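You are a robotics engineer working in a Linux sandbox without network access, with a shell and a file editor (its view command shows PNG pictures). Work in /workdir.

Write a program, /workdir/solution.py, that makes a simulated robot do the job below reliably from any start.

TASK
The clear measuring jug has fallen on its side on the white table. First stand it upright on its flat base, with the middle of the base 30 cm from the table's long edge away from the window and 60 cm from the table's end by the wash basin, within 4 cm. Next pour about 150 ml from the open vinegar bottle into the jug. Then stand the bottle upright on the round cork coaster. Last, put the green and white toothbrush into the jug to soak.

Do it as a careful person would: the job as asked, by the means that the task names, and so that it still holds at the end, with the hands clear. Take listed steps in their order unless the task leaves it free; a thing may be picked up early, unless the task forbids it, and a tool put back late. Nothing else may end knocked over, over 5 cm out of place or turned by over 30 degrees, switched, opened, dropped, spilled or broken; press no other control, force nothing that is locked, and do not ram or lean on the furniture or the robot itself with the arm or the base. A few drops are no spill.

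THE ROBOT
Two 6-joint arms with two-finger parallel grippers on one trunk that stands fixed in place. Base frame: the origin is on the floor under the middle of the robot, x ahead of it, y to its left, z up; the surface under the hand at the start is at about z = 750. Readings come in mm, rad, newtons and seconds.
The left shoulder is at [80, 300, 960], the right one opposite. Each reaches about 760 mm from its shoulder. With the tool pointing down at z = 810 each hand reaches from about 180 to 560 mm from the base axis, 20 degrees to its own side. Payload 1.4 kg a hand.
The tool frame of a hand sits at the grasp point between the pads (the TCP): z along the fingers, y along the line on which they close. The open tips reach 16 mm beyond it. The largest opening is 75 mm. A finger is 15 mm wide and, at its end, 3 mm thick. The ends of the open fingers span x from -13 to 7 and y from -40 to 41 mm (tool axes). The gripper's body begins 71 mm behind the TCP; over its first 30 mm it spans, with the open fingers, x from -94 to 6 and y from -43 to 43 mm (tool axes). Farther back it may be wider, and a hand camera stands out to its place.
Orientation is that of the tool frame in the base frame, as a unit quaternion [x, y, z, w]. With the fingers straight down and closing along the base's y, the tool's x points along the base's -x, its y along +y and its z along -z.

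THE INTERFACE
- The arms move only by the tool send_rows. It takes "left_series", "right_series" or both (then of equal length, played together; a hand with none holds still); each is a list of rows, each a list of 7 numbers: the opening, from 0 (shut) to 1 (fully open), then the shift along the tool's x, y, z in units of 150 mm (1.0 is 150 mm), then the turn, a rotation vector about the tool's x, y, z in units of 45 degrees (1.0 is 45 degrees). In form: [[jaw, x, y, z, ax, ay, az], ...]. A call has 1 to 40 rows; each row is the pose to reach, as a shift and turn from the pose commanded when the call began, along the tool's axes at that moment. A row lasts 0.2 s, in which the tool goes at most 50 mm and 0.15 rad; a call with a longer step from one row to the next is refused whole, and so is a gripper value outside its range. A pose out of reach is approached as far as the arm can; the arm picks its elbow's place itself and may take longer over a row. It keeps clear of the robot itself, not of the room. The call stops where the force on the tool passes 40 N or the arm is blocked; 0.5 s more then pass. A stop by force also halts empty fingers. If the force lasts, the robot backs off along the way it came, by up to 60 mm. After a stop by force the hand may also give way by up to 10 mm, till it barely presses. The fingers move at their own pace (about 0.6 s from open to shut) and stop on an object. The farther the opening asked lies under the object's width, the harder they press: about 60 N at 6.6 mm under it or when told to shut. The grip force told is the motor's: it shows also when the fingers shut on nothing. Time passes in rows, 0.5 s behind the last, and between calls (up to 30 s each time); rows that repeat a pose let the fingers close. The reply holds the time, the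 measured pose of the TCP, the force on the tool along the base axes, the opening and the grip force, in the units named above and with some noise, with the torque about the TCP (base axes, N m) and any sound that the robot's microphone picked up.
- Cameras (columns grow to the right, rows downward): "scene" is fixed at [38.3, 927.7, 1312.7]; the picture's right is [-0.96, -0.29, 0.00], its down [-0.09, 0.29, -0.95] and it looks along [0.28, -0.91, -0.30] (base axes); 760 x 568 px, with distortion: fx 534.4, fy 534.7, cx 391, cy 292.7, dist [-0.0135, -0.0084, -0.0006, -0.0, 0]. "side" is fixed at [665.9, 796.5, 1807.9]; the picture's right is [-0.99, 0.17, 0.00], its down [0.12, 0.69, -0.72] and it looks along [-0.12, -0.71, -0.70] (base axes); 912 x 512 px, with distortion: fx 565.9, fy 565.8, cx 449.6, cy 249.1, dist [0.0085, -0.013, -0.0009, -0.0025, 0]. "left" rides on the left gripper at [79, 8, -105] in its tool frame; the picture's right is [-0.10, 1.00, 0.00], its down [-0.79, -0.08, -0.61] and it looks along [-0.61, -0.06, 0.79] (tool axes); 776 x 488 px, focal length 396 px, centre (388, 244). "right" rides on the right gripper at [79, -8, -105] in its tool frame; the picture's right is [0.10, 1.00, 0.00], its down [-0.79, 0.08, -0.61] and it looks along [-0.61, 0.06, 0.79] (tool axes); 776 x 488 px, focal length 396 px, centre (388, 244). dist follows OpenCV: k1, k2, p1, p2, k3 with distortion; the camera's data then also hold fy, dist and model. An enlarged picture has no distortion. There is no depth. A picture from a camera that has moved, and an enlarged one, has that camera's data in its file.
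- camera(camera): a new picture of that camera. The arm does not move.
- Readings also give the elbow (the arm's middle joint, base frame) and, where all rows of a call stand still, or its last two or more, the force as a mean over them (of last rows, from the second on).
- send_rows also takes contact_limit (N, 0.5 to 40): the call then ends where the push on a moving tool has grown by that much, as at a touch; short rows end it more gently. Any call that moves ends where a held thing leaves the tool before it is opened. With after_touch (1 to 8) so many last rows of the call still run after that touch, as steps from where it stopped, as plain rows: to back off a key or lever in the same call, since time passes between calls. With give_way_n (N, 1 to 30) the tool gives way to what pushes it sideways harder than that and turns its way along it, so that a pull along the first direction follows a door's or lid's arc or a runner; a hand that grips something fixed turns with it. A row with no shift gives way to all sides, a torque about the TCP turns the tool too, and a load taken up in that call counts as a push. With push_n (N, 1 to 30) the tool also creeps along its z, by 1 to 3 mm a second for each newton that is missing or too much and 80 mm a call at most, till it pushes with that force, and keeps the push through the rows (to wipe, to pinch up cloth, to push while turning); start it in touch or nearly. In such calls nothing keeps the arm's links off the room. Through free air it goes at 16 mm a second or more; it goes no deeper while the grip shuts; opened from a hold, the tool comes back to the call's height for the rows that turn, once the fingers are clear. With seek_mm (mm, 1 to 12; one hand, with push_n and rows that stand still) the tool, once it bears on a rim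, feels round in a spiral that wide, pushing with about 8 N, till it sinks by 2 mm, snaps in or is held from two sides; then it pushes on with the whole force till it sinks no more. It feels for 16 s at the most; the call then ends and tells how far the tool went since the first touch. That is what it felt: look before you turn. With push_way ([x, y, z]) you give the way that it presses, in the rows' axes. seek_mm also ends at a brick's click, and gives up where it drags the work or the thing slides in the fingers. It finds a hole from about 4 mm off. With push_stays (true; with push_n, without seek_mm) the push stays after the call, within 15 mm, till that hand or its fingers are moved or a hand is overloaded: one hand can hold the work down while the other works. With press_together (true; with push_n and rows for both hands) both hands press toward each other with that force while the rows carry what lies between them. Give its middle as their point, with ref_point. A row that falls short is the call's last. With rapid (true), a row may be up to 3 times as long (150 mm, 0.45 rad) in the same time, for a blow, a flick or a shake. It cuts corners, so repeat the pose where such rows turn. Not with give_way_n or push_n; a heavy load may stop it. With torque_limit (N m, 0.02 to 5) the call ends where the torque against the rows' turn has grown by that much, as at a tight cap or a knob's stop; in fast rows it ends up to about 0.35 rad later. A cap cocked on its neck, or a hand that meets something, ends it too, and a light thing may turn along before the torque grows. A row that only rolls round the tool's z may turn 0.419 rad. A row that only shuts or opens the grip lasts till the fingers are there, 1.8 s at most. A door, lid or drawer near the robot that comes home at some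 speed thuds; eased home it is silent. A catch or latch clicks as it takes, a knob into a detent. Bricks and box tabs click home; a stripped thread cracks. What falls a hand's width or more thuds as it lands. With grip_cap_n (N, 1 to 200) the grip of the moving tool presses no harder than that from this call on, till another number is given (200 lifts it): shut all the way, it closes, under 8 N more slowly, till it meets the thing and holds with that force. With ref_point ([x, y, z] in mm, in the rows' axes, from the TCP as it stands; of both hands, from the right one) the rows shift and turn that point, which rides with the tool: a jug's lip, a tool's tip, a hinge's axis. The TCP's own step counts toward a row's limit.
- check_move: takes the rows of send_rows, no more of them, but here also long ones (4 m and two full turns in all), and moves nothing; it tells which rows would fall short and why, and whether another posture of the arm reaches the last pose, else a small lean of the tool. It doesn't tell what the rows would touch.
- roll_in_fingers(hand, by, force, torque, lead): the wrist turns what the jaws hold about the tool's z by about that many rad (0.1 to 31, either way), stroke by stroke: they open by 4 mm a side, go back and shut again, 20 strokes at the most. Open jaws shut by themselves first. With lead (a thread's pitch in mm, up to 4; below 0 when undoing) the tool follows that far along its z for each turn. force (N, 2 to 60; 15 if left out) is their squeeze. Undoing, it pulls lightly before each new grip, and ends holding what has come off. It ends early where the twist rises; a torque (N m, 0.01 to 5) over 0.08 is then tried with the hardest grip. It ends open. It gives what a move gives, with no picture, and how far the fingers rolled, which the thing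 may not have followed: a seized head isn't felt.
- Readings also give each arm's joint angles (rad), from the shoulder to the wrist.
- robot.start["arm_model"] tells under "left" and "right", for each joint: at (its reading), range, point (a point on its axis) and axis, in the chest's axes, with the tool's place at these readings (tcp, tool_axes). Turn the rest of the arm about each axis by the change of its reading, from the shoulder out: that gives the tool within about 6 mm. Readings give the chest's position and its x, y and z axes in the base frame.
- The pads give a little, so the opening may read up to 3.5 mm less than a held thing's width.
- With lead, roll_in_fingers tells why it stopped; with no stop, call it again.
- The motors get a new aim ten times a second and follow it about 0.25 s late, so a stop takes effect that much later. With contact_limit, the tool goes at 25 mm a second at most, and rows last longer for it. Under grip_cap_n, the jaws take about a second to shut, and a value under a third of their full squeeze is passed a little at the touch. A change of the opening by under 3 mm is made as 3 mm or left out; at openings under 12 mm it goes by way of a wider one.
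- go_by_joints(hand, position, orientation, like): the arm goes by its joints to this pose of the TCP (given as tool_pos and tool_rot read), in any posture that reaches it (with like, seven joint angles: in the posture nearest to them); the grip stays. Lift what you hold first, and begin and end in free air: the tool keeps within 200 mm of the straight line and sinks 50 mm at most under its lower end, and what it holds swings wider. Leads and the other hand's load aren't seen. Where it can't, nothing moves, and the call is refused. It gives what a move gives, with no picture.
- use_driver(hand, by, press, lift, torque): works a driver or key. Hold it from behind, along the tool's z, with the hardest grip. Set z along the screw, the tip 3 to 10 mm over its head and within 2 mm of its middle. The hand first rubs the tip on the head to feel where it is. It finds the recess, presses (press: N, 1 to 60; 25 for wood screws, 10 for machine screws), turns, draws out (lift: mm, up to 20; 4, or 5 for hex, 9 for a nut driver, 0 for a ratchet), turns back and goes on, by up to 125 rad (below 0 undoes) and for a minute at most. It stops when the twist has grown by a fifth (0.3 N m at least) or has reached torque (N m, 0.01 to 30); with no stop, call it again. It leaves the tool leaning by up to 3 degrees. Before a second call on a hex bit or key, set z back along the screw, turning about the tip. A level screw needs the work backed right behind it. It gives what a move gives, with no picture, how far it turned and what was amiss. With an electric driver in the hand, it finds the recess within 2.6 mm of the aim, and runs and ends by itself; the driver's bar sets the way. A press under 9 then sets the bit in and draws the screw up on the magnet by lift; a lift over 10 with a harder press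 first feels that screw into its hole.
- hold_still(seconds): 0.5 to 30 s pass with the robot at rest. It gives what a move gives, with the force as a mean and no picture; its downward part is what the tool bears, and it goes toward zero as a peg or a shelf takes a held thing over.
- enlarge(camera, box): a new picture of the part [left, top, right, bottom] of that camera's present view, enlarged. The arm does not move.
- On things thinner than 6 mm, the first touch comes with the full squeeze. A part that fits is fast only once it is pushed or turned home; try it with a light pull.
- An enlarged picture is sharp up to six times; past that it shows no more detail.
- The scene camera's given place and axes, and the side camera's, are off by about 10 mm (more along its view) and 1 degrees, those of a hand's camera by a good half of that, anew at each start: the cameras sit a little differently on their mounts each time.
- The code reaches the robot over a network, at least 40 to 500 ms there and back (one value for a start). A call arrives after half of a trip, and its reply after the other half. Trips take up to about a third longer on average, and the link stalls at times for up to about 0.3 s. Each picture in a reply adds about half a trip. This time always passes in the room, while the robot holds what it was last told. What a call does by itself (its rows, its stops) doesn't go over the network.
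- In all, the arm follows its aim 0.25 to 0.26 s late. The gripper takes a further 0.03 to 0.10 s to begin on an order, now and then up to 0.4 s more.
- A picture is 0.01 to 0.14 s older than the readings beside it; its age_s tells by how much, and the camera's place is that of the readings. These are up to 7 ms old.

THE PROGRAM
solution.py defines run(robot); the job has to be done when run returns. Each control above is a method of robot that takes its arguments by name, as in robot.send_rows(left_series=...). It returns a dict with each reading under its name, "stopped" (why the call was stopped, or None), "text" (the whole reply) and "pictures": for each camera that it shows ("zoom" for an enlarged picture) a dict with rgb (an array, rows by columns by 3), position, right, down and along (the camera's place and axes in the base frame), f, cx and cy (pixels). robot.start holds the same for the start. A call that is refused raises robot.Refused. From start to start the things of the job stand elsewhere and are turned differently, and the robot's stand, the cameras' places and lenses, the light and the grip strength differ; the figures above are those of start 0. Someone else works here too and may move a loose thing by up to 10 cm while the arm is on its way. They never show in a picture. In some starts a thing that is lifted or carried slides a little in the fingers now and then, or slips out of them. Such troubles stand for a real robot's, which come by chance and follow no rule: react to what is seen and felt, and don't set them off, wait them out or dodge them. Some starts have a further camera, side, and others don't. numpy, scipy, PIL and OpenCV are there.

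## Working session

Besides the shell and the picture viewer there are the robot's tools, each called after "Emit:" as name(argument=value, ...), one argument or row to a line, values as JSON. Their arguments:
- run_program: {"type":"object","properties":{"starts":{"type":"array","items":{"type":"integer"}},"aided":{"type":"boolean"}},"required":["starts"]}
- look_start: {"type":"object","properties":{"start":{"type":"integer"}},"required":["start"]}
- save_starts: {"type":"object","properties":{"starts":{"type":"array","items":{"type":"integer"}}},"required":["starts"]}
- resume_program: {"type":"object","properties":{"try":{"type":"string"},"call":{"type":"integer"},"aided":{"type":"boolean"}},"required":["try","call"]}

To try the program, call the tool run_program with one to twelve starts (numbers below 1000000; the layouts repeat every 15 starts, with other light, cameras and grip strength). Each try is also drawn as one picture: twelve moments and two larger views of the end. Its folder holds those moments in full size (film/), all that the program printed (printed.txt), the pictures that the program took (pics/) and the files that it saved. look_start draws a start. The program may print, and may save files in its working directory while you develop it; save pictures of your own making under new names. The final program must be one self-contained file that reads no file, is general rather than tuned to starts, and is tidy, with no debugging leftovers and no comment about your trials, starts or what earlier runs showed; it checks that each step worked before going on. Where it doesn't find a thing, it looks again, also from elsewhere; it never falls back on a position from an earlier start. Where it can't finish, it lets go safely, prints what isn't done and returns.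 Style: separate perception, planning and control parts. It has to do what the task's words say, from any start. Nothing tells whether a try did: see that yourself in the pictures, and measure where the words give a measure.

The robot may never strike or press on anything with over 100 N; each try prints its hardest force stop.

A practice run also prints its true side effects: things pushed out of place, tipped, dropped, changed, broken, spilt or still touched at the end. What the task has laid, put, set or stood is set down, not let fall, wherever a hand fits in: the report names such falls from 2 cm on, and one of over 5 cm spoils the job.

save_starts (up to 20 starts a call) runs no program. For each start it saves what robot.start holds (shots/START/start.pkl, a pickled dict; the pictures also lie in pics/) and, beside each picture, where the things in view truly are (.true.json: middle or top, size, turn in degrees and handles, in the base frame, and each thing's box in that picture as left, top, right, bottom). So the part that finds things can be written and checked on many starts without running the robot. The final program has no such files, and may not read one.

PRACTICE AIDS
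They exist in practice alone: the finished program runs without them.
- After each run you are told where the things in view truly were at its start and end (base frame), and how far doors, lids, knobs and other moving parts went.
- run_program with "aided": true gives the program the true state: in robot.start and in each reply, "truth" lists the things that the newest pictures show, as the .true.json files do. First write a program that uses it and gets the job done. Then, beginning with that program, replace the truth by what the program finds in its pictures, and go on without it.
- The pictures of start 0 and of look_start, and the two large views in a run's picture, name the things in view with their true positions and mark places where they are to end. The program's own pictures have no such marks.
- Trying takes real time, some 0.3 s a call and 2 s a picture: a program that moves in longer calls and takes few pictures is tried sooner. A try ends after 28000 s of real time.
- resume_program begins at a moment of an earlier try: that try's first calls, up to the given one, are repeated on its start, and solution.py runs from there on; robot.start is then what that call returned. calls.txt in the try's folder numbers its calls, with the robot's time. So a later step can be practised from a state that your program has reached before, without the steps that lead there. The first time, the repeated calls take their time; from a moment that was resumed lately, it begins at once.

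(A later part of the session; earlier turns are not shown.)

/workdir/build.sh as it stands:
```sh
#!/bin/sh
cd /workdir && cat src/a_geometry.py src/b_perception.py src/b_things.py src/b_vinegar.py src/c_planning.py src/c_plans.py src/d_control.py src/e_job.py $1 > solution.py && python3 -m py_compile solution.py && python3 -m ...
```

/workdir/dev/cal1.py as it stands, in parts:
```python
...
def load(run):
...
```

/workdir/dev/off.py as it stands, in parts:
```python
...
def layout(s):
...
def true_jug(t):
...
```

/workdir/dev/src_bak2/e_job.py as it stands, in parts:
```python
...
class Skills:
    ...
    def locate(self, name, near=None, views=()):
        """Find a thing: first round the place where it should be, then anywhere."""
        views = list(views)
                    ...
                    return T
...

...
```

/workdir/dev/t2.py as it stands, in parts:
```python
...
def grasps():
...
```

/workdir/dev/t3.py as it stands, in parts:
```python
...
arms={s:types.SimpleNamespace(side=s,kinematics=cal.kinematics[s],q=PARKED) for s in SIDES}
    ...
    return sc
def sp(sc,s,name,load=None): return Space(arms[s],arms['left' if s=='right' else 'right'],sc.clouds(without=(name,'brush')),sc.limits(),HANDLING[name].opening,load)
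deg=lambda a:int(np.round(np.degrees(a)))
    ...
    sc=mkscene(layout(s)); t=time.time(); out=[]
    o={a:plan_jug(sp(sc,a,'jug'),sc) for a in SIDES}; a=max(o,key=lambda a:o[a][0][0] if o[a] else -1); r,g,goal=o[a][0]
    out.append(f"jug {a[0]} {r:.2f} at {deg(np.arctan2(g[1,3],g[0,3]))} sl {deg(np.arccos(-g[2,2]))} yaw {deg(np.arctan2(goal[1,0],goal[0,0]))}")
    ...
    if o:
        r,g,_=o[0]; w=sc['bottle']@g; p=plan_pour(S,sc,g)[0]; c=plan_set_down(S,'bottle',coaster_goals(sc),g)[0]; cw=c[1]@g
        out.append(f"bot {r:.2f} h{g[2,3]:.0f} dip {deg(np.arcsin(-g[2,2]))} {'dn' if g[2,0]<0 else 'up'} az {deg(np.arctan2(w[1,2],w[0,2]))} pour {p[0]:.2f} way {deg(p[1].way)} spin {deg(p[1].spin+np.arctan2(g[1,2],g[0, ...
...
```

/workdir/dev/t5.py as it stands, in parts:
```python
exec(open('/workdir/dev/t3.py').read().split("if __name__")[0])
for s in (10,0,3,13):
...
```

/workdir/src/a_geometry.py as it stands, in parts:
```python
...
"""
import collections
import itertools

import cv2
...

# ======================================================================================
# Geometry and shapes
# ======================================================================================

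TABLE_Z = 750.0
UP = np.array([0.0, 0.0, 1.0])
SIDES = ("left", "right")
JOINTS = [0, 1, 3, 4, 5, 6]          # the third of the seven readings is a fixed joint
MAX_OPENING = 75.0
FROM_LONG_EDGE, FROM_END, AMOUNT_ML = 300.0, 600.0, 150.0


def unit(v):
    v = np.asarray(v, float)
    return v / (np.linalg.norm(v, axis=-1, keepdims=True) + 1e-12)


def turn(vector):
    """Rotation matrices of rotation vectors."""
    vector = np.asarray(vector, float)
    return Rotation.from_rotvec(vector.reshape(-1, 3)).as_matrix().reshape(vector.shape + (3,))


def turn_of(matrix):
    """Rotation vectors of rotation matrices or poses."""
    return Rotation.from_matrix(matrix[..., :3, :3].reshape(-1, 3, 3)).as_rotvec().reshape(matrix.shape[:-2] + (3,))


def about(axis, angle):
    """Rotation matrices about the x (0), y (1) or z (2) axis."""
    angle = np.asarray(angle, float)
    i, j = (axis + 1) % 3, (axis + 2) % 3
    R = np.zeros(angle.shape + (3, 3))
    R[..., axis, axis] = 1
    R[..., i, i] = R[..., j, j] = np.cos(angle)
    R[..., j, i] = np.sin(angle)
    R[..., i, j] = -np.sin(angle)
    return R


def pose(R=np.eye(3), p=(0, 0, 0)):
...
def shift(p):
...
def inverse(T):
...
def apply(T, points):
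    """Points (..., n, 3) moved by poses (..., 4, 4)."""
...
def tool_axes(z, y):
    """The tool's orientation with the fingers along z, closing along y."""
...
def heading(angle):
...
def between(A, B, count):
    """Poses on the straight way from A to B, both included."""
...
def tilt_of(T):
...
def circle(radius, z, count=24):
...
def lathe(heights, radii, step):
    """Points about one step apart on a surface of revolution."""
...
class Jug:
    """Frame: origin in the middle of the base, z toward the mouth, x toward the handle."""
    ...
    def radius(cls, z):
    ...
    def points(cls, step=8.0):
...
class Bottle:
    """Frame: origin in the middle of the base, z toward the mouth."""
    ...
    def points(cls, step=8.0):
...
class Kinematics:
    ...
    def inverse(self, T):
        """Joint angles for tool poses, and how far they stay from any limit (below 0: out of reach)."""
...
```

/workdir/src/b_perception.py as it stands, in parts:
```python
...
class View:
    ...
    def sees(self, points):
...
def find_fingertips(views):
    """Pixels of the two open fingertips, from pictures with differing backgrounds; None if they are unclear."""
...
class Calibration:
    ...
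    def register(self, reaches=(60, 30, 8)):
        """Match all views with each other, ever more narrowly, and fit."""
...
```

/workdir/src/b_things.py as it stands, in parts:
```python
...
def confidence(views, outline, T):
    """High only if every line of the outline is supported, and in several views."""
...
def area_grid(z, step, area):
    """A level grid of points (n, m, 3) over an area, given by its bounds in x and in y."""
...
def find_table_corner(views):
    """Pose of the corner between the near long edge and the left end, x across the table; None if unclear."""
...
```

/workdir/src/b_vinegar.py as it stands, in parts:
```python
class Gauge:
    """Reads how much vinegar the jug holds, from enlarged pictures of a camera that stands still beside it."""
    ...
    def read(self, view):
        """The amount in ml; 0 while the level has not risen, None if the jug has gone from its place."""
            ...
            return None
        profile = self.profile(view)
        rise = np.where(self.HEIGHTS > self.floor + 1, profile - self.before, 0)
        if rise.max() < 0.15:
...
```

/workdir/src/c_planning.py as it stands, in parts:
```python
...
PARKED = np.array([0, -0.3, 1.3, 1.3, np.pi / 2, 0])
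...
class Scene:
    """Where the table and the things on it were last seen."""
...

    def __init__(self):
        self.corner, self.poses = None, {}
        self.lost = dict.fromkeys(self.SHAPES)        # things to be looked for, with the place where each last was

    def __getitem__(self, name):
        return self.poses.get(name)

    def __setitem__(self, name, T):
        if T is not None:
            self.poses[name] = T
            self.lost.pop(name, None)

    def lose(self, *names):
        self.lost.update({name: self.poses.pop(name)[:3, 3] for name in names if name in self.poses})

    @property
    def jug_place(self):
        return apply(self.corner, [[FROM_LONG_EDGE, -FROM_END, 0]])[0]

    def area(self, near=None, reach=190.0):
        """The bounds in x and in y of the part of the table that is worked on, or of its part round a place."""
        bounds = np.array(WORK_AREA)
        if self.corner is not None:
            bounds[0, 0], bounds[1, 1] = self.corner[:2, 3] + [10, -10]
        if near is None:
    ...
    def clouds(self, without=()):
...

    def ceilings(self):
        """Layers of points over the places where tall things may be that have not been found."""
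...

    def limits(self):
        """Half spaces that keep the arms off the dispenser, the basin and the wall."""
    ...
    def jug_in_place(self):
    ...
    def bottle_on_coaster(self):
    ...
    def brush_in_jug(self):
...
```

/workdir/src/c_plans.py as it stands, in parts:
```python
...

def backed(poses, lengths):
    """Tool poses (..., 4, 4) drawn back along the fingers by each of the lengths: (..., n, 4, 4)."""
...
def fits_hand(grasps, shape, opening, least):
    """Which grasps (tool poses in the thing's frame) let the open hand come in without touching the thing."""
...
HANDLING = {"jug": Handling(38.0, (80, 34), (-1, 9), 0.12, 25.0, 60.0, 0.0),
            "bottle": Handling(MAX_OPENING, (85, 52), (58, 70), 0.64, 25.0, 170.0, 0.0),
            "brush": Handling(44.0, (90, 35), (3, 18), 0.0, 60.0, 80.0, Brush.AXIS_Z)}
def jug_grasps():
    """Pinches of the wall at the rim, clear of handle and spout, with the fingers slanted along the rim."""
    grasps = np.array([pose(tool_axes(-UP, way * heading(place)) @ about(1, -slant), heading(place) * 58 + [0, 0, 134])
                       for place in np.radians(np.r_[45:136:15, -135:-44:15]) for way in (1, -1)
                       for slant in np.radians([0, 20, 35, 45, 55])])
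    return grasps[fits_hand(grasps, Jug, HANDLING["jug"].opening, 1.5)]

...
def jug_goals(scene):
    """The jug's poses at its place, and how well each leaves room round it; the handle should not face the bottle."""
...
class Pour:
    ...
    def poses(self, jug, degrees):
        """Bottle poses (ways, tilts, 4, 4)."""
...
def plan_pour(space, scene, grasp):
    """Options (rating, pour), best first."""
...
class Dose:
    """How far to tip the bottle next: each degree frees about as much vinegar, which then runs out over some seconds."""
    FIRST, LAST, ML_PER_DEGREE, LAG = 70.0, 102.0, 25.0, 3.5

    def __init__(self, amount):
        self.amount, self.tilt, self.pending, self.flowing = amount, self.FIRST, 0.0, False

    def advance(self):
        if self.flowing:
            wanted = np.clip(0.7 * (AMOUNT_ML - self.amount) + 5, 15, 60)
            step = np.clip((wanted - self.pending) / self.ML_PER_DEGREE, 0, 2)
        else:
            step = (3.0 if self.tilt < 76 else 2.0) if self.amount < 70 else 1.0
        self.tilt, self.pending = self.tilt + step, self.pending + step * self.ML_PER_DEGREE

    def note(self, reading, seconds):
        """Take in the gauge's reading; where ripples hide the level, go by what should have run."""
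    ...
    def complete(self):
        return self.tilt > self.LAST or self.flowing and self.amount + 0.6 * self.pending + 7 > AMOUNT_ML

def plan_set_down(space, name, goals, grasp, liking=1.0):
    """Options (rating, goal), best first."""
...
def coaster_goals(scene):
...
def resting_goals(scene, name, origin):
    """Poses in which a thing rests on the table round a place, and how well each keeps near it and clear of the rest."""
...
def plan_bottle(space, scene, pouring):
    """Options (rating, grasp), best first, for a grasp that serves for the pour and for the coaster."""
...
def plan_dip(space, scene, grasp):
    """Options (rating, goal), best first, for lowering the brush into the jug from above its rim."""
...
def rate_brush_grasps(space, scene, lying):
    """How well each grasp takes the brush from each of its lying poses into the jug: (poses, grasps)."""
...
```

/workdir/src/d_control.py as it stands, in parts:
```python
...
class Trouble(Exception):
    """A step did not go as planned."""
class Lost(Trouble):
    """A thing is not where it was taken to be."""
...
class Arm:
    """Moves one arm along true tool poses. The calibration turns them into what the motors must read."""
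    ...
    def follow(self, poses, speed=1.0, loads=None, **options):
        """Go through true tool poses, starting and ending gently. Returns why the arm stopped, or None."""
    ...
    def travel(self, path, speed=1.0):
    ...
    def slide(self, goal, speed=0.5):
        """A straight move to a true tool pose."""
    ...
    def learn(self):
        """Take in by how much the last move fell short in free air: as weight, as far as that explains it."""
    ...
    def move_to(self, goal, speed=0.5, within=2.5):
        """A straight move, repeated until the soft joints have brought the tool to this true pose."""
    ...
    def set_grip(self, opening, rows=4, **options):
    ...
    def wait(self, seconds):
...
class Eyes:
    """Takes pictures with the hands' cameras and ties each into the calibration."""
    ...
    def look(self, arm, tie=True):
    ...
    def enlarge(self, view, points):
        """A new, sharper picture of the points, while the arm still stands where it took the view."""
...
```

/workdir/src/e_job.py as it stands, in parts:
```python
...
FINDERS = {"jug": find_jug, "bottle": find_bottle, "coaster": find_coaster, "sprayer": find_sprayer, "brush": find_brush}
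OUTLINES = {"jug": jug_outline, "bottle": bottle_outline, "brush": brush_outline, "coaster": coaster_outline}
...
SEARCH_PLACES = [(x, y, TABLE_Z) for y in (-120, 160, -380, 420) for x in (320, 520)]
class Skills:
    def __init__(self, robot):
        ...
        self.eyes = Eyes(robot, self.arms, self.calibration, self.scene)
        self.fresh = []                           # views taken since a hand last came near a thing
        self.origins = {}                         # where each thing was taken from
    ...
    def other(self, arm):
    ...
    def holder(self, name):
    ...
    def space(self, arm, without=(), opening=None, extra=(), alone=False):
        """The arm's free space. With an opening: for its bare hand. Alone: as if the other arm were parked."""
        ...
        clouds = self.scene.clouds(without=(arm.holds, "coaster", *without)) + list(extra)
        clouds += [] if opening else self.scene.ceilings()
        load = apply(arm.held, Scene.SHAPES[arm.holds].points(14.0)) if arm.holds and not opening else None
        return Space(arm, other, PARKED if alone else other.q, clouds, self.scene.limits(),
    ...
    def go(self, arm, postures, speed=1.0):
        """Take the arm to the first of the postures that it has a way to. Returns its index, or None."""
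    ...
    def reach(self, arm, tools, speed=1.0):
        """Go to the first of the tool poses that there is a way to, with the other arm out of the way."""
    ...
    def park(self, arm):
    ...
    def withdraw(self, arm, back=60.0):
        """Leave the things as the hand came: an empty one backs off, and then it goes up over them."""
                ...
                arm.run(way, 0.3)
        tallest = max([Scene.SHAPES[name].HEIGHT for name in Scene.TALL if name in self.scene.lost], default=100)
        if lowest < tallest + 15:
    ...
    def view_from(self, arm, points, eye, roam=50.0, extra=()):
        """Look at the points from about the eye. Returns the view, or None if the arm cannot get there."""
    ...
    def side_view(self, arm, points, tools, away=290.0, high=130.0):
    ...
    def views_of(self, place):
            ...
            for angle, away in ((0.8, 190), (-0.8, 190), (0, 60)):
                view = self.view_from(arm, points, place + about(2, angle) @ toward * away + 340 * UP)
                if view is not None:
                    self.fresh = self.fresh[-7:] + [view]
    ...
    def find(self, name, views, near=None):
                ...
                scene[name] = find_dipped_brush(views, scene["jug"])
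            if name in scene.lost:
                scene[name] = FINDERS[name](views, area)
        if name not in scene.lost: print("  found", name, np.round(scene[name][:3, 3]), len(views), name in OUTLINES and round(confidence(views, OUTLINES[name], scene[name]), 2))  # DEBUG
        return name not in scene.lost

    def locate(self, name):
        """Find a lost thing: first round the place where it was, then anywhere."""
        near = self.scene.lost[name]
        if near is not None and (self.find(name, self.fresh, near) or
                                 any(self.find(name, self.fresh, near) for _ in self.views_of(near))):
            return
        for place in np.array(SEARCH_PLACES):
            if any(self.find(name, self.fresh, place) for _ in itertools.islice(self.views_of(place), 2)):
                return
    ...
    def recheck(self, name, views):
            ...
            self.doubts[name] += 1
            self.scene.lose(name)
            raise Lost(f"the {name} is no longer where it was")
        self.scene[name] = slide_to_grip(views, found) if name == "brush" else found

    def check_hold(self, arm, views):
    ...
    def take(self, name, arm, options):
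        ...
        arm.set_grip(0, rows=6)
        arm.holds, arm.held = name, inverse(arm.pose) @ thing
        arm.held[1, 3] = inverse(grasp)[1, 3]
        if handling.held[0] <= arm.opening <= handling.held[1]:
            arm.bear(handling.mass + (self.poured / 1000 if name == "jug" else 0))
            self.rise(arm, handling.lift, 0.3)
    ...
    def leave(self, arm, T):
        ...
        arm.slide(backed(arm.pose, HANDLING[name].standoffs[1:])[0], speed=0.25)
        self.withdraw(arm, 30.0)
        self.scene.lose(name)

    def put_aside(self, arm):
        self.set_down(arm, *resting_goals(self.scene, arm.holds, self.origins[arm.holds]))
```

```bash
cd /workdir && cat > dev/ed.py <<'E'
def edit(p):
    global s,path
    path='/workdir/src/'+p; s=open(path).read()
def rep(a,b,n=1):
    global s
    assert s.count(a)==n,(s.count(a),a)
    s=s.replace(a,b)
def cut(a,b,new):
    global s
    i=s.index(a); j=s.index(b,i) if b else len(s); s=s[:i]+new+s[j:]
def save(): open(path,'w').write(s)
E
python3 - <<'E'
exec(open('/workdir/dev/ed.py').read())
edit('c_planning.py')
cut("    def __init__(self):\n        self.corner, self.poses = None, {}","    @property\n    def jug_place",'''    def __init__(self):
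        self.corner, self.poses, self.vinegar = None, {}, 0.0
        self.sought = dict.fromkeys(self.SHAPES)      # things to be looked for, with the place where each last was

    def __getitem__(self, name):
        return self.poses.get(name)

    def __setitem__(self, name, T):
        if T is not None:
            self.poses[name] = T
            self.sought.pop(name, None)

    def doubt(self, *names):
        """These things are likely where they were, but have to be seen again."""
        self.sought.update({name: self[name][:3, 3] for name in names if name in self.poses})

    def lose(self, name):
        self.doubt(name)
        self.poses.pop(name, None)

    def lost_tall(self):
        return [name for name in self.TALL if name in self.sought and name not in self.poses]

''')
cut("    def ceilings(self):","    def limits",'''    def ceiling(self, name, near):
        """A layer of points as high as a thing, over where it may stand."""
        return area_grid(TABLE_Z + self.SHAPES[name].HEIGHT, 25.0, self.area(near, 140.0)).reshape(-1, 3)

''')
save()

edit('c_plans.py')
cut("    grasps = np.array([pose(tool_axes(-UP, way * heading(place))","    return grasps[fits_hand(grasps, Jug",'''    grasps = np.array([pose(about(2, place)) @ pose(about(1, Jug.TAPER) @ tool_axes(-UP, [way, 0, 0]) @ about(1, -slant), [58, 0, 134])
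                       for place in np.radians(np.r_[45:136:15, -135:-44:15]) for way in (1, -1)
                       for slant in np.radians([0, 20, 35, 45, 55])])
''')
rep("FIRST, LAST, ML_PER_DEGREE, LAG = 70.0,","FIRST, LAST, ML_PER_DEGREE, LAG = 68.0,")
save()

edit('b_vinegar.py')
cut("        profile = self.profile(view)\n",None,'''        return self.amount(self.profile(view) - self.before, 0.15)

    def amount(self, profile, least):
        profile = np.where(self.HEIGHTS > self.floor + 1.5, profile, 0)
        if profile.max() < least:
            return 0.0
        top = np.maximum(profile - 0.6 * profile.max(), 0) * (np.abs(self.HEIGHTS - self.HEIGHTS[profile.argmax()]) < 3)
        depth = top @ self.HEIGHTS / top.sum() - self.floor
        return np.pi * (Jug.radius(Jug.FLOOR + depth / 2) - Jug.WALL) ** 2 * depth / 1000


''')
save()

edit('e_job.py')
rep("        clouds += [] if opening else self.scene.ceilings()\n","        clouds += [self.scene.ceiling(name, self.scene.sought[name]) for name in self.scene.lost_tall() if not opening]\n")
rep("tallest = max([Scene.SHAPES[name].HEIGHT for name in Scene.TALL if name in self.scene.lost], default=100)","tallest = max([Scene.SHAPES[name].HEIGHT for name in self.scene.lost_tall()], default=100)")
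rep('''                view = self.view_from(arm, points, place + about(2, angle) @ toward * away + 340 * UP)
''','''                eye = place + about(2, angle) @ toward * away + 340 * UP
                view = self.view_from(arm, points, eye, extra=[self.scene.ceiling("bottle", place) - 20 * UP])
''')
rep("            if name in scene.lost:\n","            if name in scene.sought:\n")
rep("        if name not in scene.lost: print","        if name not in scene.sought: print")
rep("        return name not in scene.lost\n","        return name not in scene.sought\n")
rep("        near = self.scene.lost[name]\n","        near = self.scene.sought[name]\n")
rep('''            return
        for place in np.array(SEARCH_PLACES):''','''            return
        self.scene.lose(name)
        for place in np.array(SEARCH_PLACES):''')
rep('''"""Find a lost thing: first''','''"""Find a thing: first''')
rep('''        arm.holds, arm.held = name, inverse(arm.pose) @ thing
        arm.held[1, 3] = inverse(grasp)[1, 3]
''','''        arm.holds, arm.held = name, inverse(grasp)
''')
rep("(self.poured / 1000 if","(self.scene.vinegar / 1000 if")
rep('''        self.withdraw(arm, 30.0)
        self.scene.lose(name)
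''','''        self.withdraw(arm, 30.0)
        self.scene.doubt(name)
''')
s+='''# ======================================================================================
# The job
# ======================================================================================

# postures for the first look round; together they show each part of the table from several sides
SURVEY = {"left": [(-0.67, -0.35, 1.79, 1.31, 1.46, 1.77), (-0.60, -0.18, 1.75, 1.39, 1.02, 1.90),
                   (-0.95, -0.36, 1.85, 1.40, 1.10, 1.64), (0.89, -0.11, 1.52, 1.34, 1.62, -0.55),
                   (1.08, -0.14, 1.57, 1.05, 1.98, -1.89), (0.73, -0.36, 1.80, 1.40, 2.32, -1.87),
                   (0.24, -0.19, 1.86, 1.18, 2.44, -1.29), (0.35, -0.11, 1.43, 1.38, 1.77, -0.59)],
          "right": [(0.03, -0.34, 1.73, 1.38, 1.37, 1.29), (-0.30, -0.31, 1.71, 1.40, 1.13, 1.79),
                    (0.46, -0.31, 1.97, 0.71, 0.81, 1.81), (0.41, -0.23, 1.70, 1.40, 2.34, -0.58),
                    (-0.08, -0.51, 1.98, 1.18, 2.03, -1.41), (0.81, 0.00, 1.29, 1.38, 1.90, -1.90),
                    (0.89, -0.17, 1.52, 1.35, 2.19, -1.79)]}
EDGE_PLACES = [(250, 560), (480, 600), (230, 200), (230, -100)]


class Job(Skills):
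    """The steps of the task. Whatever does not hold is done next, so a step that has come undone is done again."""

    def __init__(self, robot):
        super().__init__(robot)
        self.robot = robot
        self.poured = self.brush_turned = self.confirmed = False
        self.setbacks = 0                     # since a thing was last taken or a step was done

    def leave_start(self):
        """Draw the shut hands back and up, clear of whatever stands near them."""
        for arm in self.arms.values():
            arm.set_grip(0, rows=3)
            arm.slide(shift([-40, 0, 12]) @ arm.pose, 0.5)
            arm.slide(shift([0, 0, 105]) @ arm.pose, 0.6)
            arm.grip = 1.0
            arm.travel(np.linspace(arm.q, PARKED, 20))

    def survey(self):
        """Look round with both hands, calibrate on these pictures, and find the table's corner and the things."""
        calibration, scene, views = self.calibration, self.scene, []
        if not calibration.views:
            self.leave_start()
        for side, arm in self.arms.items():
            own = [self.eyes.look(arm, tie=False) for q in SURVEY[side] if self.go(arm, [np.array(q)]) is not None]
            self.park(arm)
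            tips = find_fingertips(own) if len(own) > 3 else None
            if tips is not None:
                calibration.fingertips[side] = own[0], tips
            views += own
        calibration.register((60, 15))
        more = (view for place in EDGE_PLACES for view in itertools.islice(self.views_of(np.array(place)), 2))
        while (corner := find_table_corner(views)) is None:
            views.append(next(more, None))
            if views[-1] is None:
                raise Trouble("the table's edges are not to be made out")
        scene.corner = corner
        for name in FINDERS:
            self.find(name, views)
        if "sprayer" in scene.sought:
            with contextlib.suppress(Trouble):
                self.locate("sprayer")
            scene.sought.pop("sprayer", None)

    def stand_jug(self):
        arm = self.holder("jug") or self.take("jug", *self.choose("jug", plan_jug))
        self.scene.lose("brush")
        self.set_down(arm, *jug_goals(self.scene))

    def take_bottle(self):
        return self.holder("bottle") or self.take("bottle", *self.choose(
            "bottle", lambda space, scene: plan_bottle(space, scene, not self.poured)))

    def pour(self):
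        """Tip the bottle over the jug while the other hand's camera watches the jug and the level in it."""
        arm, scene = self.take_bottle(), self.scene
        helper, jug = self.other(arm), scene["jug"]
        options = plan_pour(self.space(arm, opening=2 * Bottle.RADIUS, alone=True), scene, inverse(arm.held))
        pour = options[self.reach(arm, [p.poses(jug, [0])[0] @ inverse(arm.held) for _, p in options], 0.6)][1]
        arm.learn()

        def tip(degrees, speed):
            now = np.degrees(tilt_of(arm.pose @ arm.held))
            arm.run(pour.poses(jug, np.linspace(now, degrees, 16)) @ inverse(arm.held), speed)
            arm.learn()

        foot = apply(jug, lathe([0, 30], [52, 54], 30))
        shown = np.vstack([foot, apply(jug, circle(60, Jug.HEIGHT, 5)), apply(pour.poses(jug, [40])[0], np.outer([120, 180, 230], UP))])
        view = self.side_view(arm, shown, pour.poses(jug, np.arange(0, 101, 10)) @ inverse(arm.held), 290.0, 100.0)
        if view is None or view.sees(foot).mean() < 0.7:
            raise Trouble("there is no place from which to watch the pour")
        self.recheck("jug", [view])
        if not scene.jug_in_place():
            return
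        try:
            jug = scene["jug"]
            tip(40, 0.4)
            view = self.eyes.look(helper, tie=False)
            self.recheck("jug", [view])
            self.check_hold(arm, [view])
            tip(Dose.FIRST, 0.3)
            self.dose(arm, tip, lambda: self.eyes.enlarge(view, apply(jug, lathe([0, 45], [55, 55], 20))))
        finally:
            if arm.holds:
                tip(0, 0.5)

    def dose(self, arm, tip, picture):
        """Pour in small steps; stop, let the level settle, and top up if it is short."""
        scene = self.scene
        gauge = Gauge(picture(), scene["jug"])

        def level():
            amount = gauge.read(picture())
            if amount is None:
                scene.lose("jug")
                raise Lost("the jug has gone from under the bottle")
            return amount

        scene.vinegar = scene.vinegar and (gauge.amount(gauge.before, 0.4) or scene.vinegar)
        dose = Dose(scene.vinegar)
        print("  gauge", round(gauge.support, 2), gauge.floor, gauge.before.max().round(2), apply(inverse(gauge.jug), [picture().position]).round())  # DEBUG
        level()
        while scene.vinegar < AMOUNT_ML - 12 and dose.tilt <= Dose.LAST:
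            dose.restart(scene.vinegar)
            while not dose.complete:
                began = arm.reply["time_s"]
                dose.advance()
                tip(dose.tilt, 0.2)
                reading = level()
                dose.note(reading, arm.reply["time_s"] - began)
                scene.vinegar = dose.amount
                print("%.1f:%.0f/%.0f/%.1fs" % (dose.tilt, reading, dose.pending, arm.reply["time_s"] - began), end=" ")  # DEBUG
            tip(dose.tilt - 12, 0.5)
            arm.wait(2.0)
            scene.vinegar = level() or dose.amount
            print("\\n  settled", round(scene.vinegar), level(), "load %.2f" % arm.load)  # DEBUG
        self.poured = True

    def put_bottle(self):
        self.set_down(self.take_bottle(), coaster_goals(self.scene), onto="coaster")

    def turn_brush(self):
        """Lay the brush down anew, so that a hand can take it by its end."""
        self.brush_turned, opening = True, HANDLING["brush"].opening
        arm = self.take("brush", *self.choose("brush", plan_brush_move))
        goals, liking = resting_goals(self.scene, "brush", self.origins["brush"])
        handy = [rate_brush_grasps(self.space(a, ("brush",), opening, alone=True), self.scene, goals) for a in self.arms.values()]
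        self.set_down(arm, goals, np.minimum(liking, np.max(handy, axis=(0, 2))))

    def soak_brush(self):
        arm, scene = self.holder("brush"), self.scene
        if arm is None:
            arm, options = self.choose("brush", plan_brush)
            if not options or options[0][0] < 0.3 and not self.brush_turned:
                return self.turn_brush()
            self.take("brush", arm, options)
        options = plan_dip(self.space(arm, opening=HANDLING["brush"].opening, alone=True), scene, inverse(arm.held))
        over = shift((Jug.HEIGHT + 25) * UP)
        goal = options[self.reach(arm, [over @ goal @ inverse(arm.held) for _, goal in options], 0.7)][1]
        views, before = self.watch_held(arm, goal, [apply(scene["jug"], Jug.points(90))]), scene["jug"]
        self.check_hold(arm, views)
        self.recheck("jug", views)
        if scene.jug_in_place():
            goal = shift((scene["jug"] - before)[:3, 3]) @ goal
            arm.move_to(over @ goal @ inverse(arm.held), speed=0.3, within=3.0)
            arm.move_to(goal @ inverse(arm.held), speed=0.3, within=3.0)
            self.leave(arm, goal)
            scene.doubt("jug")

    def undone(self):
        """The steps that do not hold, in their order: the thing to take, how to do it, and what is amiss."""
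        scene = self.scene
        steps = [(scene.corner is not None and scene.jug_in_place(), "jug", self.stand_jug, "the jug is not in its place"),
                 (self.poured, None, self.pour, "the vinegar is not poured"),
                 (scene.bottle_on_coaster(), "bottle", self.put_bottle, "the bottle is not on the coaster"),
                 (scene.brush_in_jug(), "brush", self.soak_brush, "the toothbrush is not in the jug")]
        return [(name or "bottle", do, amiss) for holds, name, do, amiss in steps
                if not holds or name in scene.sought or name and self.holder(name)]

    def advance(self):
        """Do what is needed next. False once the whole job has been seen to hold."""
        scene = self.scene
        if scene.corner is None:
            self.survey()
        for name in ("jug", "bottle", "coaster", "brush"):
            if name in scene.sought and (name != "brush" or name in self.origins or self.undone()[0][0] == name):
                self.locate(name)
        if not self.undone():
            if self.confirmed:
                return False
            scene.doubt("jug", "bottle", "coaster", "brush")
            self.confirmed = True
            return True
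        name, do, _ = self.undone()[0]
        busy = [arm for arm in self.arms.values() if arm.holds and (arm.holds != name or self.setbacks > 1)]
        self.confirmed = False
        self.put_aside(busy[0]) if busy else do()
        self.setbacks = 0
        return True

    def recover(self, trouble):
        """Feel and see what the hands still hold, and take them away from the things."""
        for arm in self.arms.values():
            if arm.holds:
                with contextlib.suppress(Lost):
                    self.check_hold(arm, [self.eyes.look(arm, tie=False)])
            self.withdraw(arm)
        self.fresh = []
        if not isinstance(trouble, Lost):
            self.setbacks += 1
            self.scene.doubt(*(name for name in OUTLINES if not self.holder(name)))

    def work(self):
        troubles, last = collections.Counter(), None
        for _ in range(40):
            try:
                if last:
                    self.recover(last)
                last = None
                if not self.advance():
                    return
            except (Trouble, self.robot.Refused) as trouble:
                print("Trouble:", trouble)
                last = trouble
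                troubles[str(trouble)] += 1
                if troubles[str(trouble)] > 4 or sum(troubles.values()) > 14:
                    return

    def finish(self):
        """Leave nothing in the hands, take them clear of the table, and tell what is not done."""
        for arm in self.arms.values():
            for step in (self.put_aside, self.put_aside, self.lower):
                with contextlib.suppress(Trouble, self.robot.Refused):
                    if arm.holds:
                        step(arm)
        for arm in self.arms.values():
            with contextlib.suppress(Trouble, self.robot.Refused):
                self.withdraw(arm)
                self.park(arm)
        for _, _, amiss in self.undone():
            print("Not done:", amiss)
        if self.poured and abs(self.scene.vinegar - AMOUNT_ML) > 25:
            print("Not done: the amount of vinegar is off")
        print(f"The jug holds about {self.scene.vinegar:.0f} ml.")


'''
rep('''        self.set_down(arm, *resting_goals(self.scene, arm.holds, self.origins[arm.holds]))
''','''        self.set_down(arm, *resting_goals(self.scene, arm.holds, self.origins[arm.holds]))

    def lower(self, arm):
        """Take the held thing straight down until something bears it, and let go."""
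        lowest = apply(arm.pose @ arm.held, Scene.SHAPES[arm.holds].points(20))[:, 2].min()
        arm.follow(between(arm.pose, shift((TABLE_Z - lowest) * UP) @ arm.pose, 12), 0.15)
        self.leave(arm, arm.pose @ arm.held)
''')
rep('''        self.fresh = []                           # views taken''','''        self.fresh = []                           # views taken''')
rep("        self.setbacks = 0                     # since a thing was last taken or a step was done","        self.setbacks = 0                     # since a step was last done")
save()

edit('c_plans.py')
cut("    def __init__(self, amount):\n        self.amount, self.tilt","    def advance",'''    def __init__(self, amount):
        self.amount, self.tilt, self.pending, self.flowing = amount, self.FIRST, 0.0, False

    def restart(self, amount):
        """Go on from a settled amount; a top-up goes back to the last tilt and at least one step further."""
        self.amount, self.pending, self.steps = amount, 0.3 * self.pending, 0

''')
rep("        self.amount, self.tilt, self.pending, self.flowing = amount, self.FIRST, 0.0, False","        self.amount, self.tilt, self.pending, self.flowing, self.steps = amount, self.FIRST, 0.0, False, 0")
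rep("        self.tilt, self.pending = self.tilt + step, self.pending + step * self.ML_PER_DEGREE\n","        self.tilt, self.pending, self.steps = self.tilt + step, self.pending + step * self.ML_PER_DEGREE, self.steps + 1\n")
rep("return self.tilt > self.LAST or self.flowing and self.amount + 0.6 * self.pending + 7 > AMOUNT_ML","return self.tilt > self.LAST or self.flowing and self.steps > 0 and self.amount + 0.6 * self.pending + 7 > AMOUNT_ML")
save()
edit('a_geometry.py'); rep("import collections\n","import collections\nimport contextlib\n"); save()
E
cat > src/f_run.py <<'E'
def run(robot):
    job = Job(robot)
    try:
        job.work()
    finally:
        job.finish()
E
cat > dev/harness.py <<'E'
# ---- development harness ----
import pickle, os, resource, time, traceback
class _Counting:
    def __init__(s, robot, n=0): s.r, s.n, s.start, s.Refused, s.t = robot, n, robot.start, robot.Refused, 0
    def __getattr__(s, k):
        f = getattr(s.r, k)
        def call(**kw):
            out = f(**kw); s.n += 1; s.t = out.get("time_s", s.t)
            if out.get("sound"): print("  SOUND", s.n, out["sound"])
            return out
        return call
class _P(pickle.Pickler):
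    def persistent_id(s, o):
        if isinstance(o, type) and globals().get(o.__name__) is o and o.__module__ == Job.__module__: return o.__name__
        if isinstance(o, _Counting): return "robot"
def _load(path, robot=None):
    u = pickle.Unpickler(open(path, "rb")); u.persistent_load = lambda k: robot if k == "robot" else globals()[k]
    return u.load()
def _save(o, path):
    with open(path, "wb") as f: _P(f).dump(o)
def _checkpoint(job, name):
    r = job.eyes.robot; _save((job, r.n), f"cp_{r.n}.pkl")
    print(f"== {name}: call {r.n}, t {r.t:.0f}, cpu {time.process_time():.0f}, mem {resource.getrusage(0).ru_maxrss >> 10}", flush=True)
_SENDS = []
def _patch():
    send, mask = Arm.send, Eyes.mask
    def logged(s, commands, **kw):
        q0, c0 = s.reading, s.kinematics.inverse(s.command)[0]; out = send(s, commands, **kw)
        _SENDS.append((s.robot.n, s.side, s.load, q0, c0, s.kinematics.inverse(commands)[0], s.reading, out, s.reply[s.side + "_contact_force"], s.reply[s.side + "_moment"], s.opening)); return out
    Arm.send = logged
    def masked(s, view):
        mask(s, view); os.makedirs("views", exist_ok=True)
        _save((view, dict(s.scene.poses), {k: (a.pose, a.held, a.holds) for k, a in s.arms.items()}), f"views/{s.robot.n:04d}.pkl")
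    Eyes.mask = masked
    def wrap(name):
        f = getattr(Job, name)
        def g(s, *a, **k):
            _checkpoint(s, name)
            if name in _STOP: raise SystemExit
            return f(s, *a, **k)
        setattr(Job, name, g)
    for name in ("stand_jug", "pour", "put_bottle", "soak_brush", "finish"): wrap(name)
_STOP = []
def _start(robot, path=None):
    _patch(); r = _Counting(robot)
    if path is None: return Job(r)
    job, r.n = _load(path, r)
    return job
def _run(job):
    try:
        job.work(); job.finish()
    except SystemExit: pass
    except Exception: print(traceback.format_exc()[-900:])
    finally: _save(_SENDS, "sends.pkl")
E
cat > dev/r_dry.py <<'E'
def run(robot):
    job = _start(robot)
    def dry(s, arm, tip, picture):
        g = Gauge(picture(), s.scene["jug"]); print("  gauge", round(g.support, 2), g.floor, g.before.max().round(2), apply(inverse(g.jug), [picture().position]).round(), g.read(picture()))
        s.poured = True
    Job.dose = dry
    _run(job)
E
cat > dev/r_full.py <<'E'
def run(robot):
    _run(_start(robot))
E
sed -i 's/\[a-e\]_/[a-e]_/' dev/off.py
python3 - <<'E'
s=open('/workdir/dev/t3.py').read()
s=s.replace("arms['left' if s=='right' else 'right'],sc.clouds(without=(name,'brush'))","arms['left' if s=='right' else 'right'],PARKED,sc.clouds(without=(name,'brush','coaster'))")
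s=s.replace("r,g,goal=o[a][0]","r,g=o[a][0]; goal=plan_set_down(sp(sc,a,'jug'),'jug',*jug_goals(sc)[:1],g,jug_goals(sc)[1])[0][1]").replace("r,g,_=o[0]","r,g=o[0]")
open('/workdir/dev/t3.py','w').write(s)
E
./build.sh "dev/harness.py dev/r_dry.py"; python3 dev/t3.py
```

```text
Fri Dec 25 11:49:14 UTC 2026
140 12
0 jug l 1.30 at 60 sl 45 yaw 0 | bot 0.63 h90 dip 34 up az -88 pour 1.17 way 255 spin 22 z 40 set 1.30 az 60 | brush l 0.53 -15 r 0.44 24 4
1 jug l 1.30 at 75 sl 45 yaw -30 | bot 1.30 h105 dip 18 dn az -63 pour 1.29 way 255 spin 45 z 41 set 1.30 az -40 | brush l 0.82 36 r 1.30 -15 6
2 jug l 1.30 at 75 sl 55 yaw 20 | bot 1.30 h105 dip 18 dn az -37 pour 1.30 way 255 spin 45 z 41 set 1.30 az -20 | brush l 1.04 24 r 1.30 -15 7
3 jug l 1.08 at 45 sl 55 yaw 0 | bot 0.63 h90 dip 34 up az -91 pour 1.26 way 255 spin 22 z 41 set 1.30 az -70 | brush l 0.11 12 r 0.39 12 6
4 jug l 1.30 at 75 sl 45 yaw 0 | bot 1.30 h105 dip 18 dn az -40 pour 1.30 way 255 spin 45 z 40 set 1.30 az 20 | brush r 1.30 24 7
5 jug l 1.30 at 75 sl 45 yaw 20 | bot 1.22 h105 dip 18 dn az -66 pour 1.29 way 255 spin 45 z 40 set 1.30 az -40 | brush r 0.99 0 6
6 jug l 1.30 at 75 sl 55 yaw 0 | bot 0.90 h91 dip 18 dn az 52 pour 1.30 way 255 spin 45 z 44 set 1.21 az 30 | brush r 1.30 -15 6
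7 jug l 1.30 at 105 sl 55 yaw 0 | bot 1.30 h105 dip 18 dn az -80 pour 1.28 way 255 spin 45 z 40 set 1.30 az -40 | brush r 1.30 0 5
8 jug l 1.24 at 75 sl 55 yaw 20 | bot 0.92 h105 dip 18 dn az -79 pour 1.30 way 240 spin 45 z 41 set 1.30 az -10 | brush r 0.71 24 5
9 jug l 1.30 at 90 sl 55 yaw 10 | bot 1.25 h105 dip 18 dn az -41 pour 1.30 way 255 spin 45 z 41 set 0.96 az -10 | brush l 0.66 -15 r 1.01 0 6
10 jug l 1.30 at 75 sl 45 yaw 20 | bot 0.63 h90 dip 34 up az -78 pour 0.92 way 240 spin 45 z 41 set 1.30 az 100 | brush  3
11 jug l 1.30 at 75 sl 35 yaw 0 | bot 1.30 h105 dip 18 dn az 9 pour 1.30 way 255 spin 45 z 41 set 1.30 az 0 | brush r 1.30 0 7
12 jug l 1.30 at 60 sl 55 yaw 0 | bot 1.30 h105 dip 18 dn az -8 pour 1.30 way 255 spin 45 z 41 set 1.30 az 10 | brush r 1.30 0 5
13 jug l 1.30 at 105 sl 45 yaw 0 | bot 0.96 h105 dip 18 dn az -77 pour 1.29 way 255 spin 45 z 40 set 0.90 az 50 | brush r 0.39 24 5
14 jug l 1.30 at 90 sl 55 yaw 20 | bot 1.30 h105 dip 18 dn az -47 pour 1.30 way 255 spin 45 z 41 set 1.30 az 60 | brush l 0.36 -15 r 1.30 -15 7
```

```bash
cd /workdir && cat > dev/p4.py <<'E'
exec(open('/workdir/dev/off.py').read())
exec(open('/workdir/dev/harness.py').read())
for s in (4,):
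    job,n=_load(f'runs/009_start{s}/cp_survey.pkl'); views=job.calibration.views
    sc=Scene(); sc.corner=job.scene.corner; L=layout(s)
    for name,f in FINDERS.items():
        t=time.time(); T=f(views,sc.area()); print(name,None if T is None else (T[:3,3].round(), name in OUTLINES and round(confidence(views,OUTLINES[name],T),2)),round(time.time()-t,1),resource.getrusage(0).ru_maxrss>>10)
    print(true_jug(L['measuring jug'])[:3,3])
E
python3 dev/p4.py
```

```text
Traceback (most recent call last):
  File "/workdir/dev/p4.py", line 7, in <module>
    t=time.time(); T=f(views,sc.area()); print(name,None if T is None else (T[:3,3].round(), name in OUTLINES and round(confidence(views,OUTLINES[name],T),2)),round(time.time()-t,1),resource.getrusage(0).ru_maxrss>>10)
                             ^^^^^^^
AttributeError: 'Scene' object has no attribute 'area'
```

```bash
cd /workdir && sed -n '/^class Scene/,$p' src/c_planning.py; grep -n "class Scene" -r src
```

```text
class Scene:
    """Where the table and the things on it were last seen."""
    SHAPES = {"jug": Jug, "bottle": Bottle, "brush": Brush, "sprayer": Sprayer, "coaster": Coaster}
    TALL = ("jug", "bottle", "sprayer")

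    def __init__(self):
        self.corner, self.poses, self.vinegar = None, {}, 0.0
        self.sought = dict.fromkeys(self.SHAPES)      # things to be looked for, with the place where each last was

    def __getitem__(self, name):
        return self.poses.get(name)

    def __setitem__(self, name, T):
        if T is not None:
            self.poses[name] = T
            self.sought.pop(name, None)

    def doubt(self, *names):
        """These things are likely where they were, but have to be seen again."""
        self.sought.update({name: self[name][:3, 3] for name in names if name in self.poses})

    def lose(self, name):
        self.doubt(name)
        self.poses.pop(name, None)

    def lost_tall(self):
        return [name for name in self.TALL if name in self.sought and name not in self.poses]

    @property
    def jug_place(self):
        return apply(self.corner, [[FROM_LONG_EDGE, -FROM_END, 0]])[0]

    def area(self, near=None, reach=190.0):
        """The bounds in x and in y of the part of the table that is worked on, or of its part round a place."""
        bounds = np.array(WORK_AREA)
        if self.corner is not None:
            bounds[0, 0], bounds[1, 1] = self.corner[:2, 3] + [10, -10]
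        if near is None:
            return bounds
        return np.clip(np.clip(near[:2], *bounds.T)[:, None] + [-reach, reach], bounds[:, :1], bounds[:, 1:])

    def clouds(self, without=()):
        return [apply(T, self.SHAPES[name].points()) for name, T in self.poses.items() if name not in without]

    def ceiling(self, name, near):
        """A layer of points as high as a thing, over where it may stand."""
        return area_grid(TABLE_Z + self.SHAPES[name].HEIGHT, 25.0, self.area(near, 140.0)).reshape(-1, 3)

    def limits(self):
        """Half spaces that keep the arms off the dispenser, the basin and the wall."""
        if self.corner is None:
            return np.array([[1, 0, 0, 660], [0, 1, 0, 800], [0, -1, 0, 560.0]])
        across, along, corner = self.corner[:3, 0], self.corner[:3, 1], self.corner[:3, 3]
        return np.array([[*across, across @ corner + 510], [*along, along @ corner + 150], [*-along, 1250 - along @ corner]])

    def jug_in_place(self):
        jug = self["jug"]
        return jug is not None and is_upright(jug) and np.hypot(*(jug[:3, 3] - self.jug_place)[:2]) < 28

    def bottle_on_coaster(self):
        bottle, coaster = self["bottle"], self["coaster"]
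        return bottle is not None and coaster is not None and is_upright(bottle) and distance(bottle, coaster) < 22

    def brush_in_jug(self):
        jug, brush = self["jug"], self["brush"]
        if jug is None or brush is None or not is_upright(jug):
            return False
        x, y, z = apply(inverse(jug) @ brush, [[Brush.HALF, 0, 0]])[0]
        return np.hypot(x, y) < Jug.BASE_RADIUS and z < 25 and abs(brush[2, 0]) > 0.5


src/c_plans.py:1:class Scene:
src/c_planning.py:211:class Scene:
```

```bash
cd /workdir && python3 - <<'E'
exec(open('/workdir/dev/ed.py').read())
edit('c_plans.py'); cut("class Scene:","def backed(",""); save()
E
python3 dev/p4.py; ./build.sh "dev/harness.py dev/r_dry.py"; python3 -c "import pyflakes" 
```

```text
jug (array([487., -68., 797.]), np.float64(0.3)) 22.9 304
bottle (array([448., 293., 751.]), np.float64(0.4)) 5.1 304
coaster (array([541., 456., 750.]), np.float64(0.37)) 2.4 305
sprayer (array([ 505., -264.,  750.]), False) 2.0 305
brush (array([ 261., -191.,  755.]), np.float64(0.61)) 4.0 322
[492.83 -58.73 799.26]
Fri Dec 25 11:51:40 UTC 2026Traceback (most recent call last):
  File "<string>", line 1, in <module>
    import pyflakes
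ModuleNotFoundError: No module named 'pyflakes'
```

```bash
cd /workdir && python3 - <<'E'
s=open('dev/harness.py').read()
s=s.replace('''            if out.get("sound"): print("  SOUND", s.n, out["sound"])
''','''            if out.get("sound"): print("  SOUND", s.n, out["sound"])
            if out.get("truth"): _TRUTH[s.n] = out["truth"]
''').replace("_SENDS = []","_SENDS, _TRUTH = [], {}").replace('finally: _save(_SENDS, "sends.pkl")','finally: _save(_SENDS, "sends.pkl"); _save(_TRUTH, "truth.pkl")')
open('dev/harness.py','w').write(s)
E
./build.sh "dev/harness.py dev/r_dry.py"
```

```text
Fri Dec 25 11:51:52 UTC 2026
```

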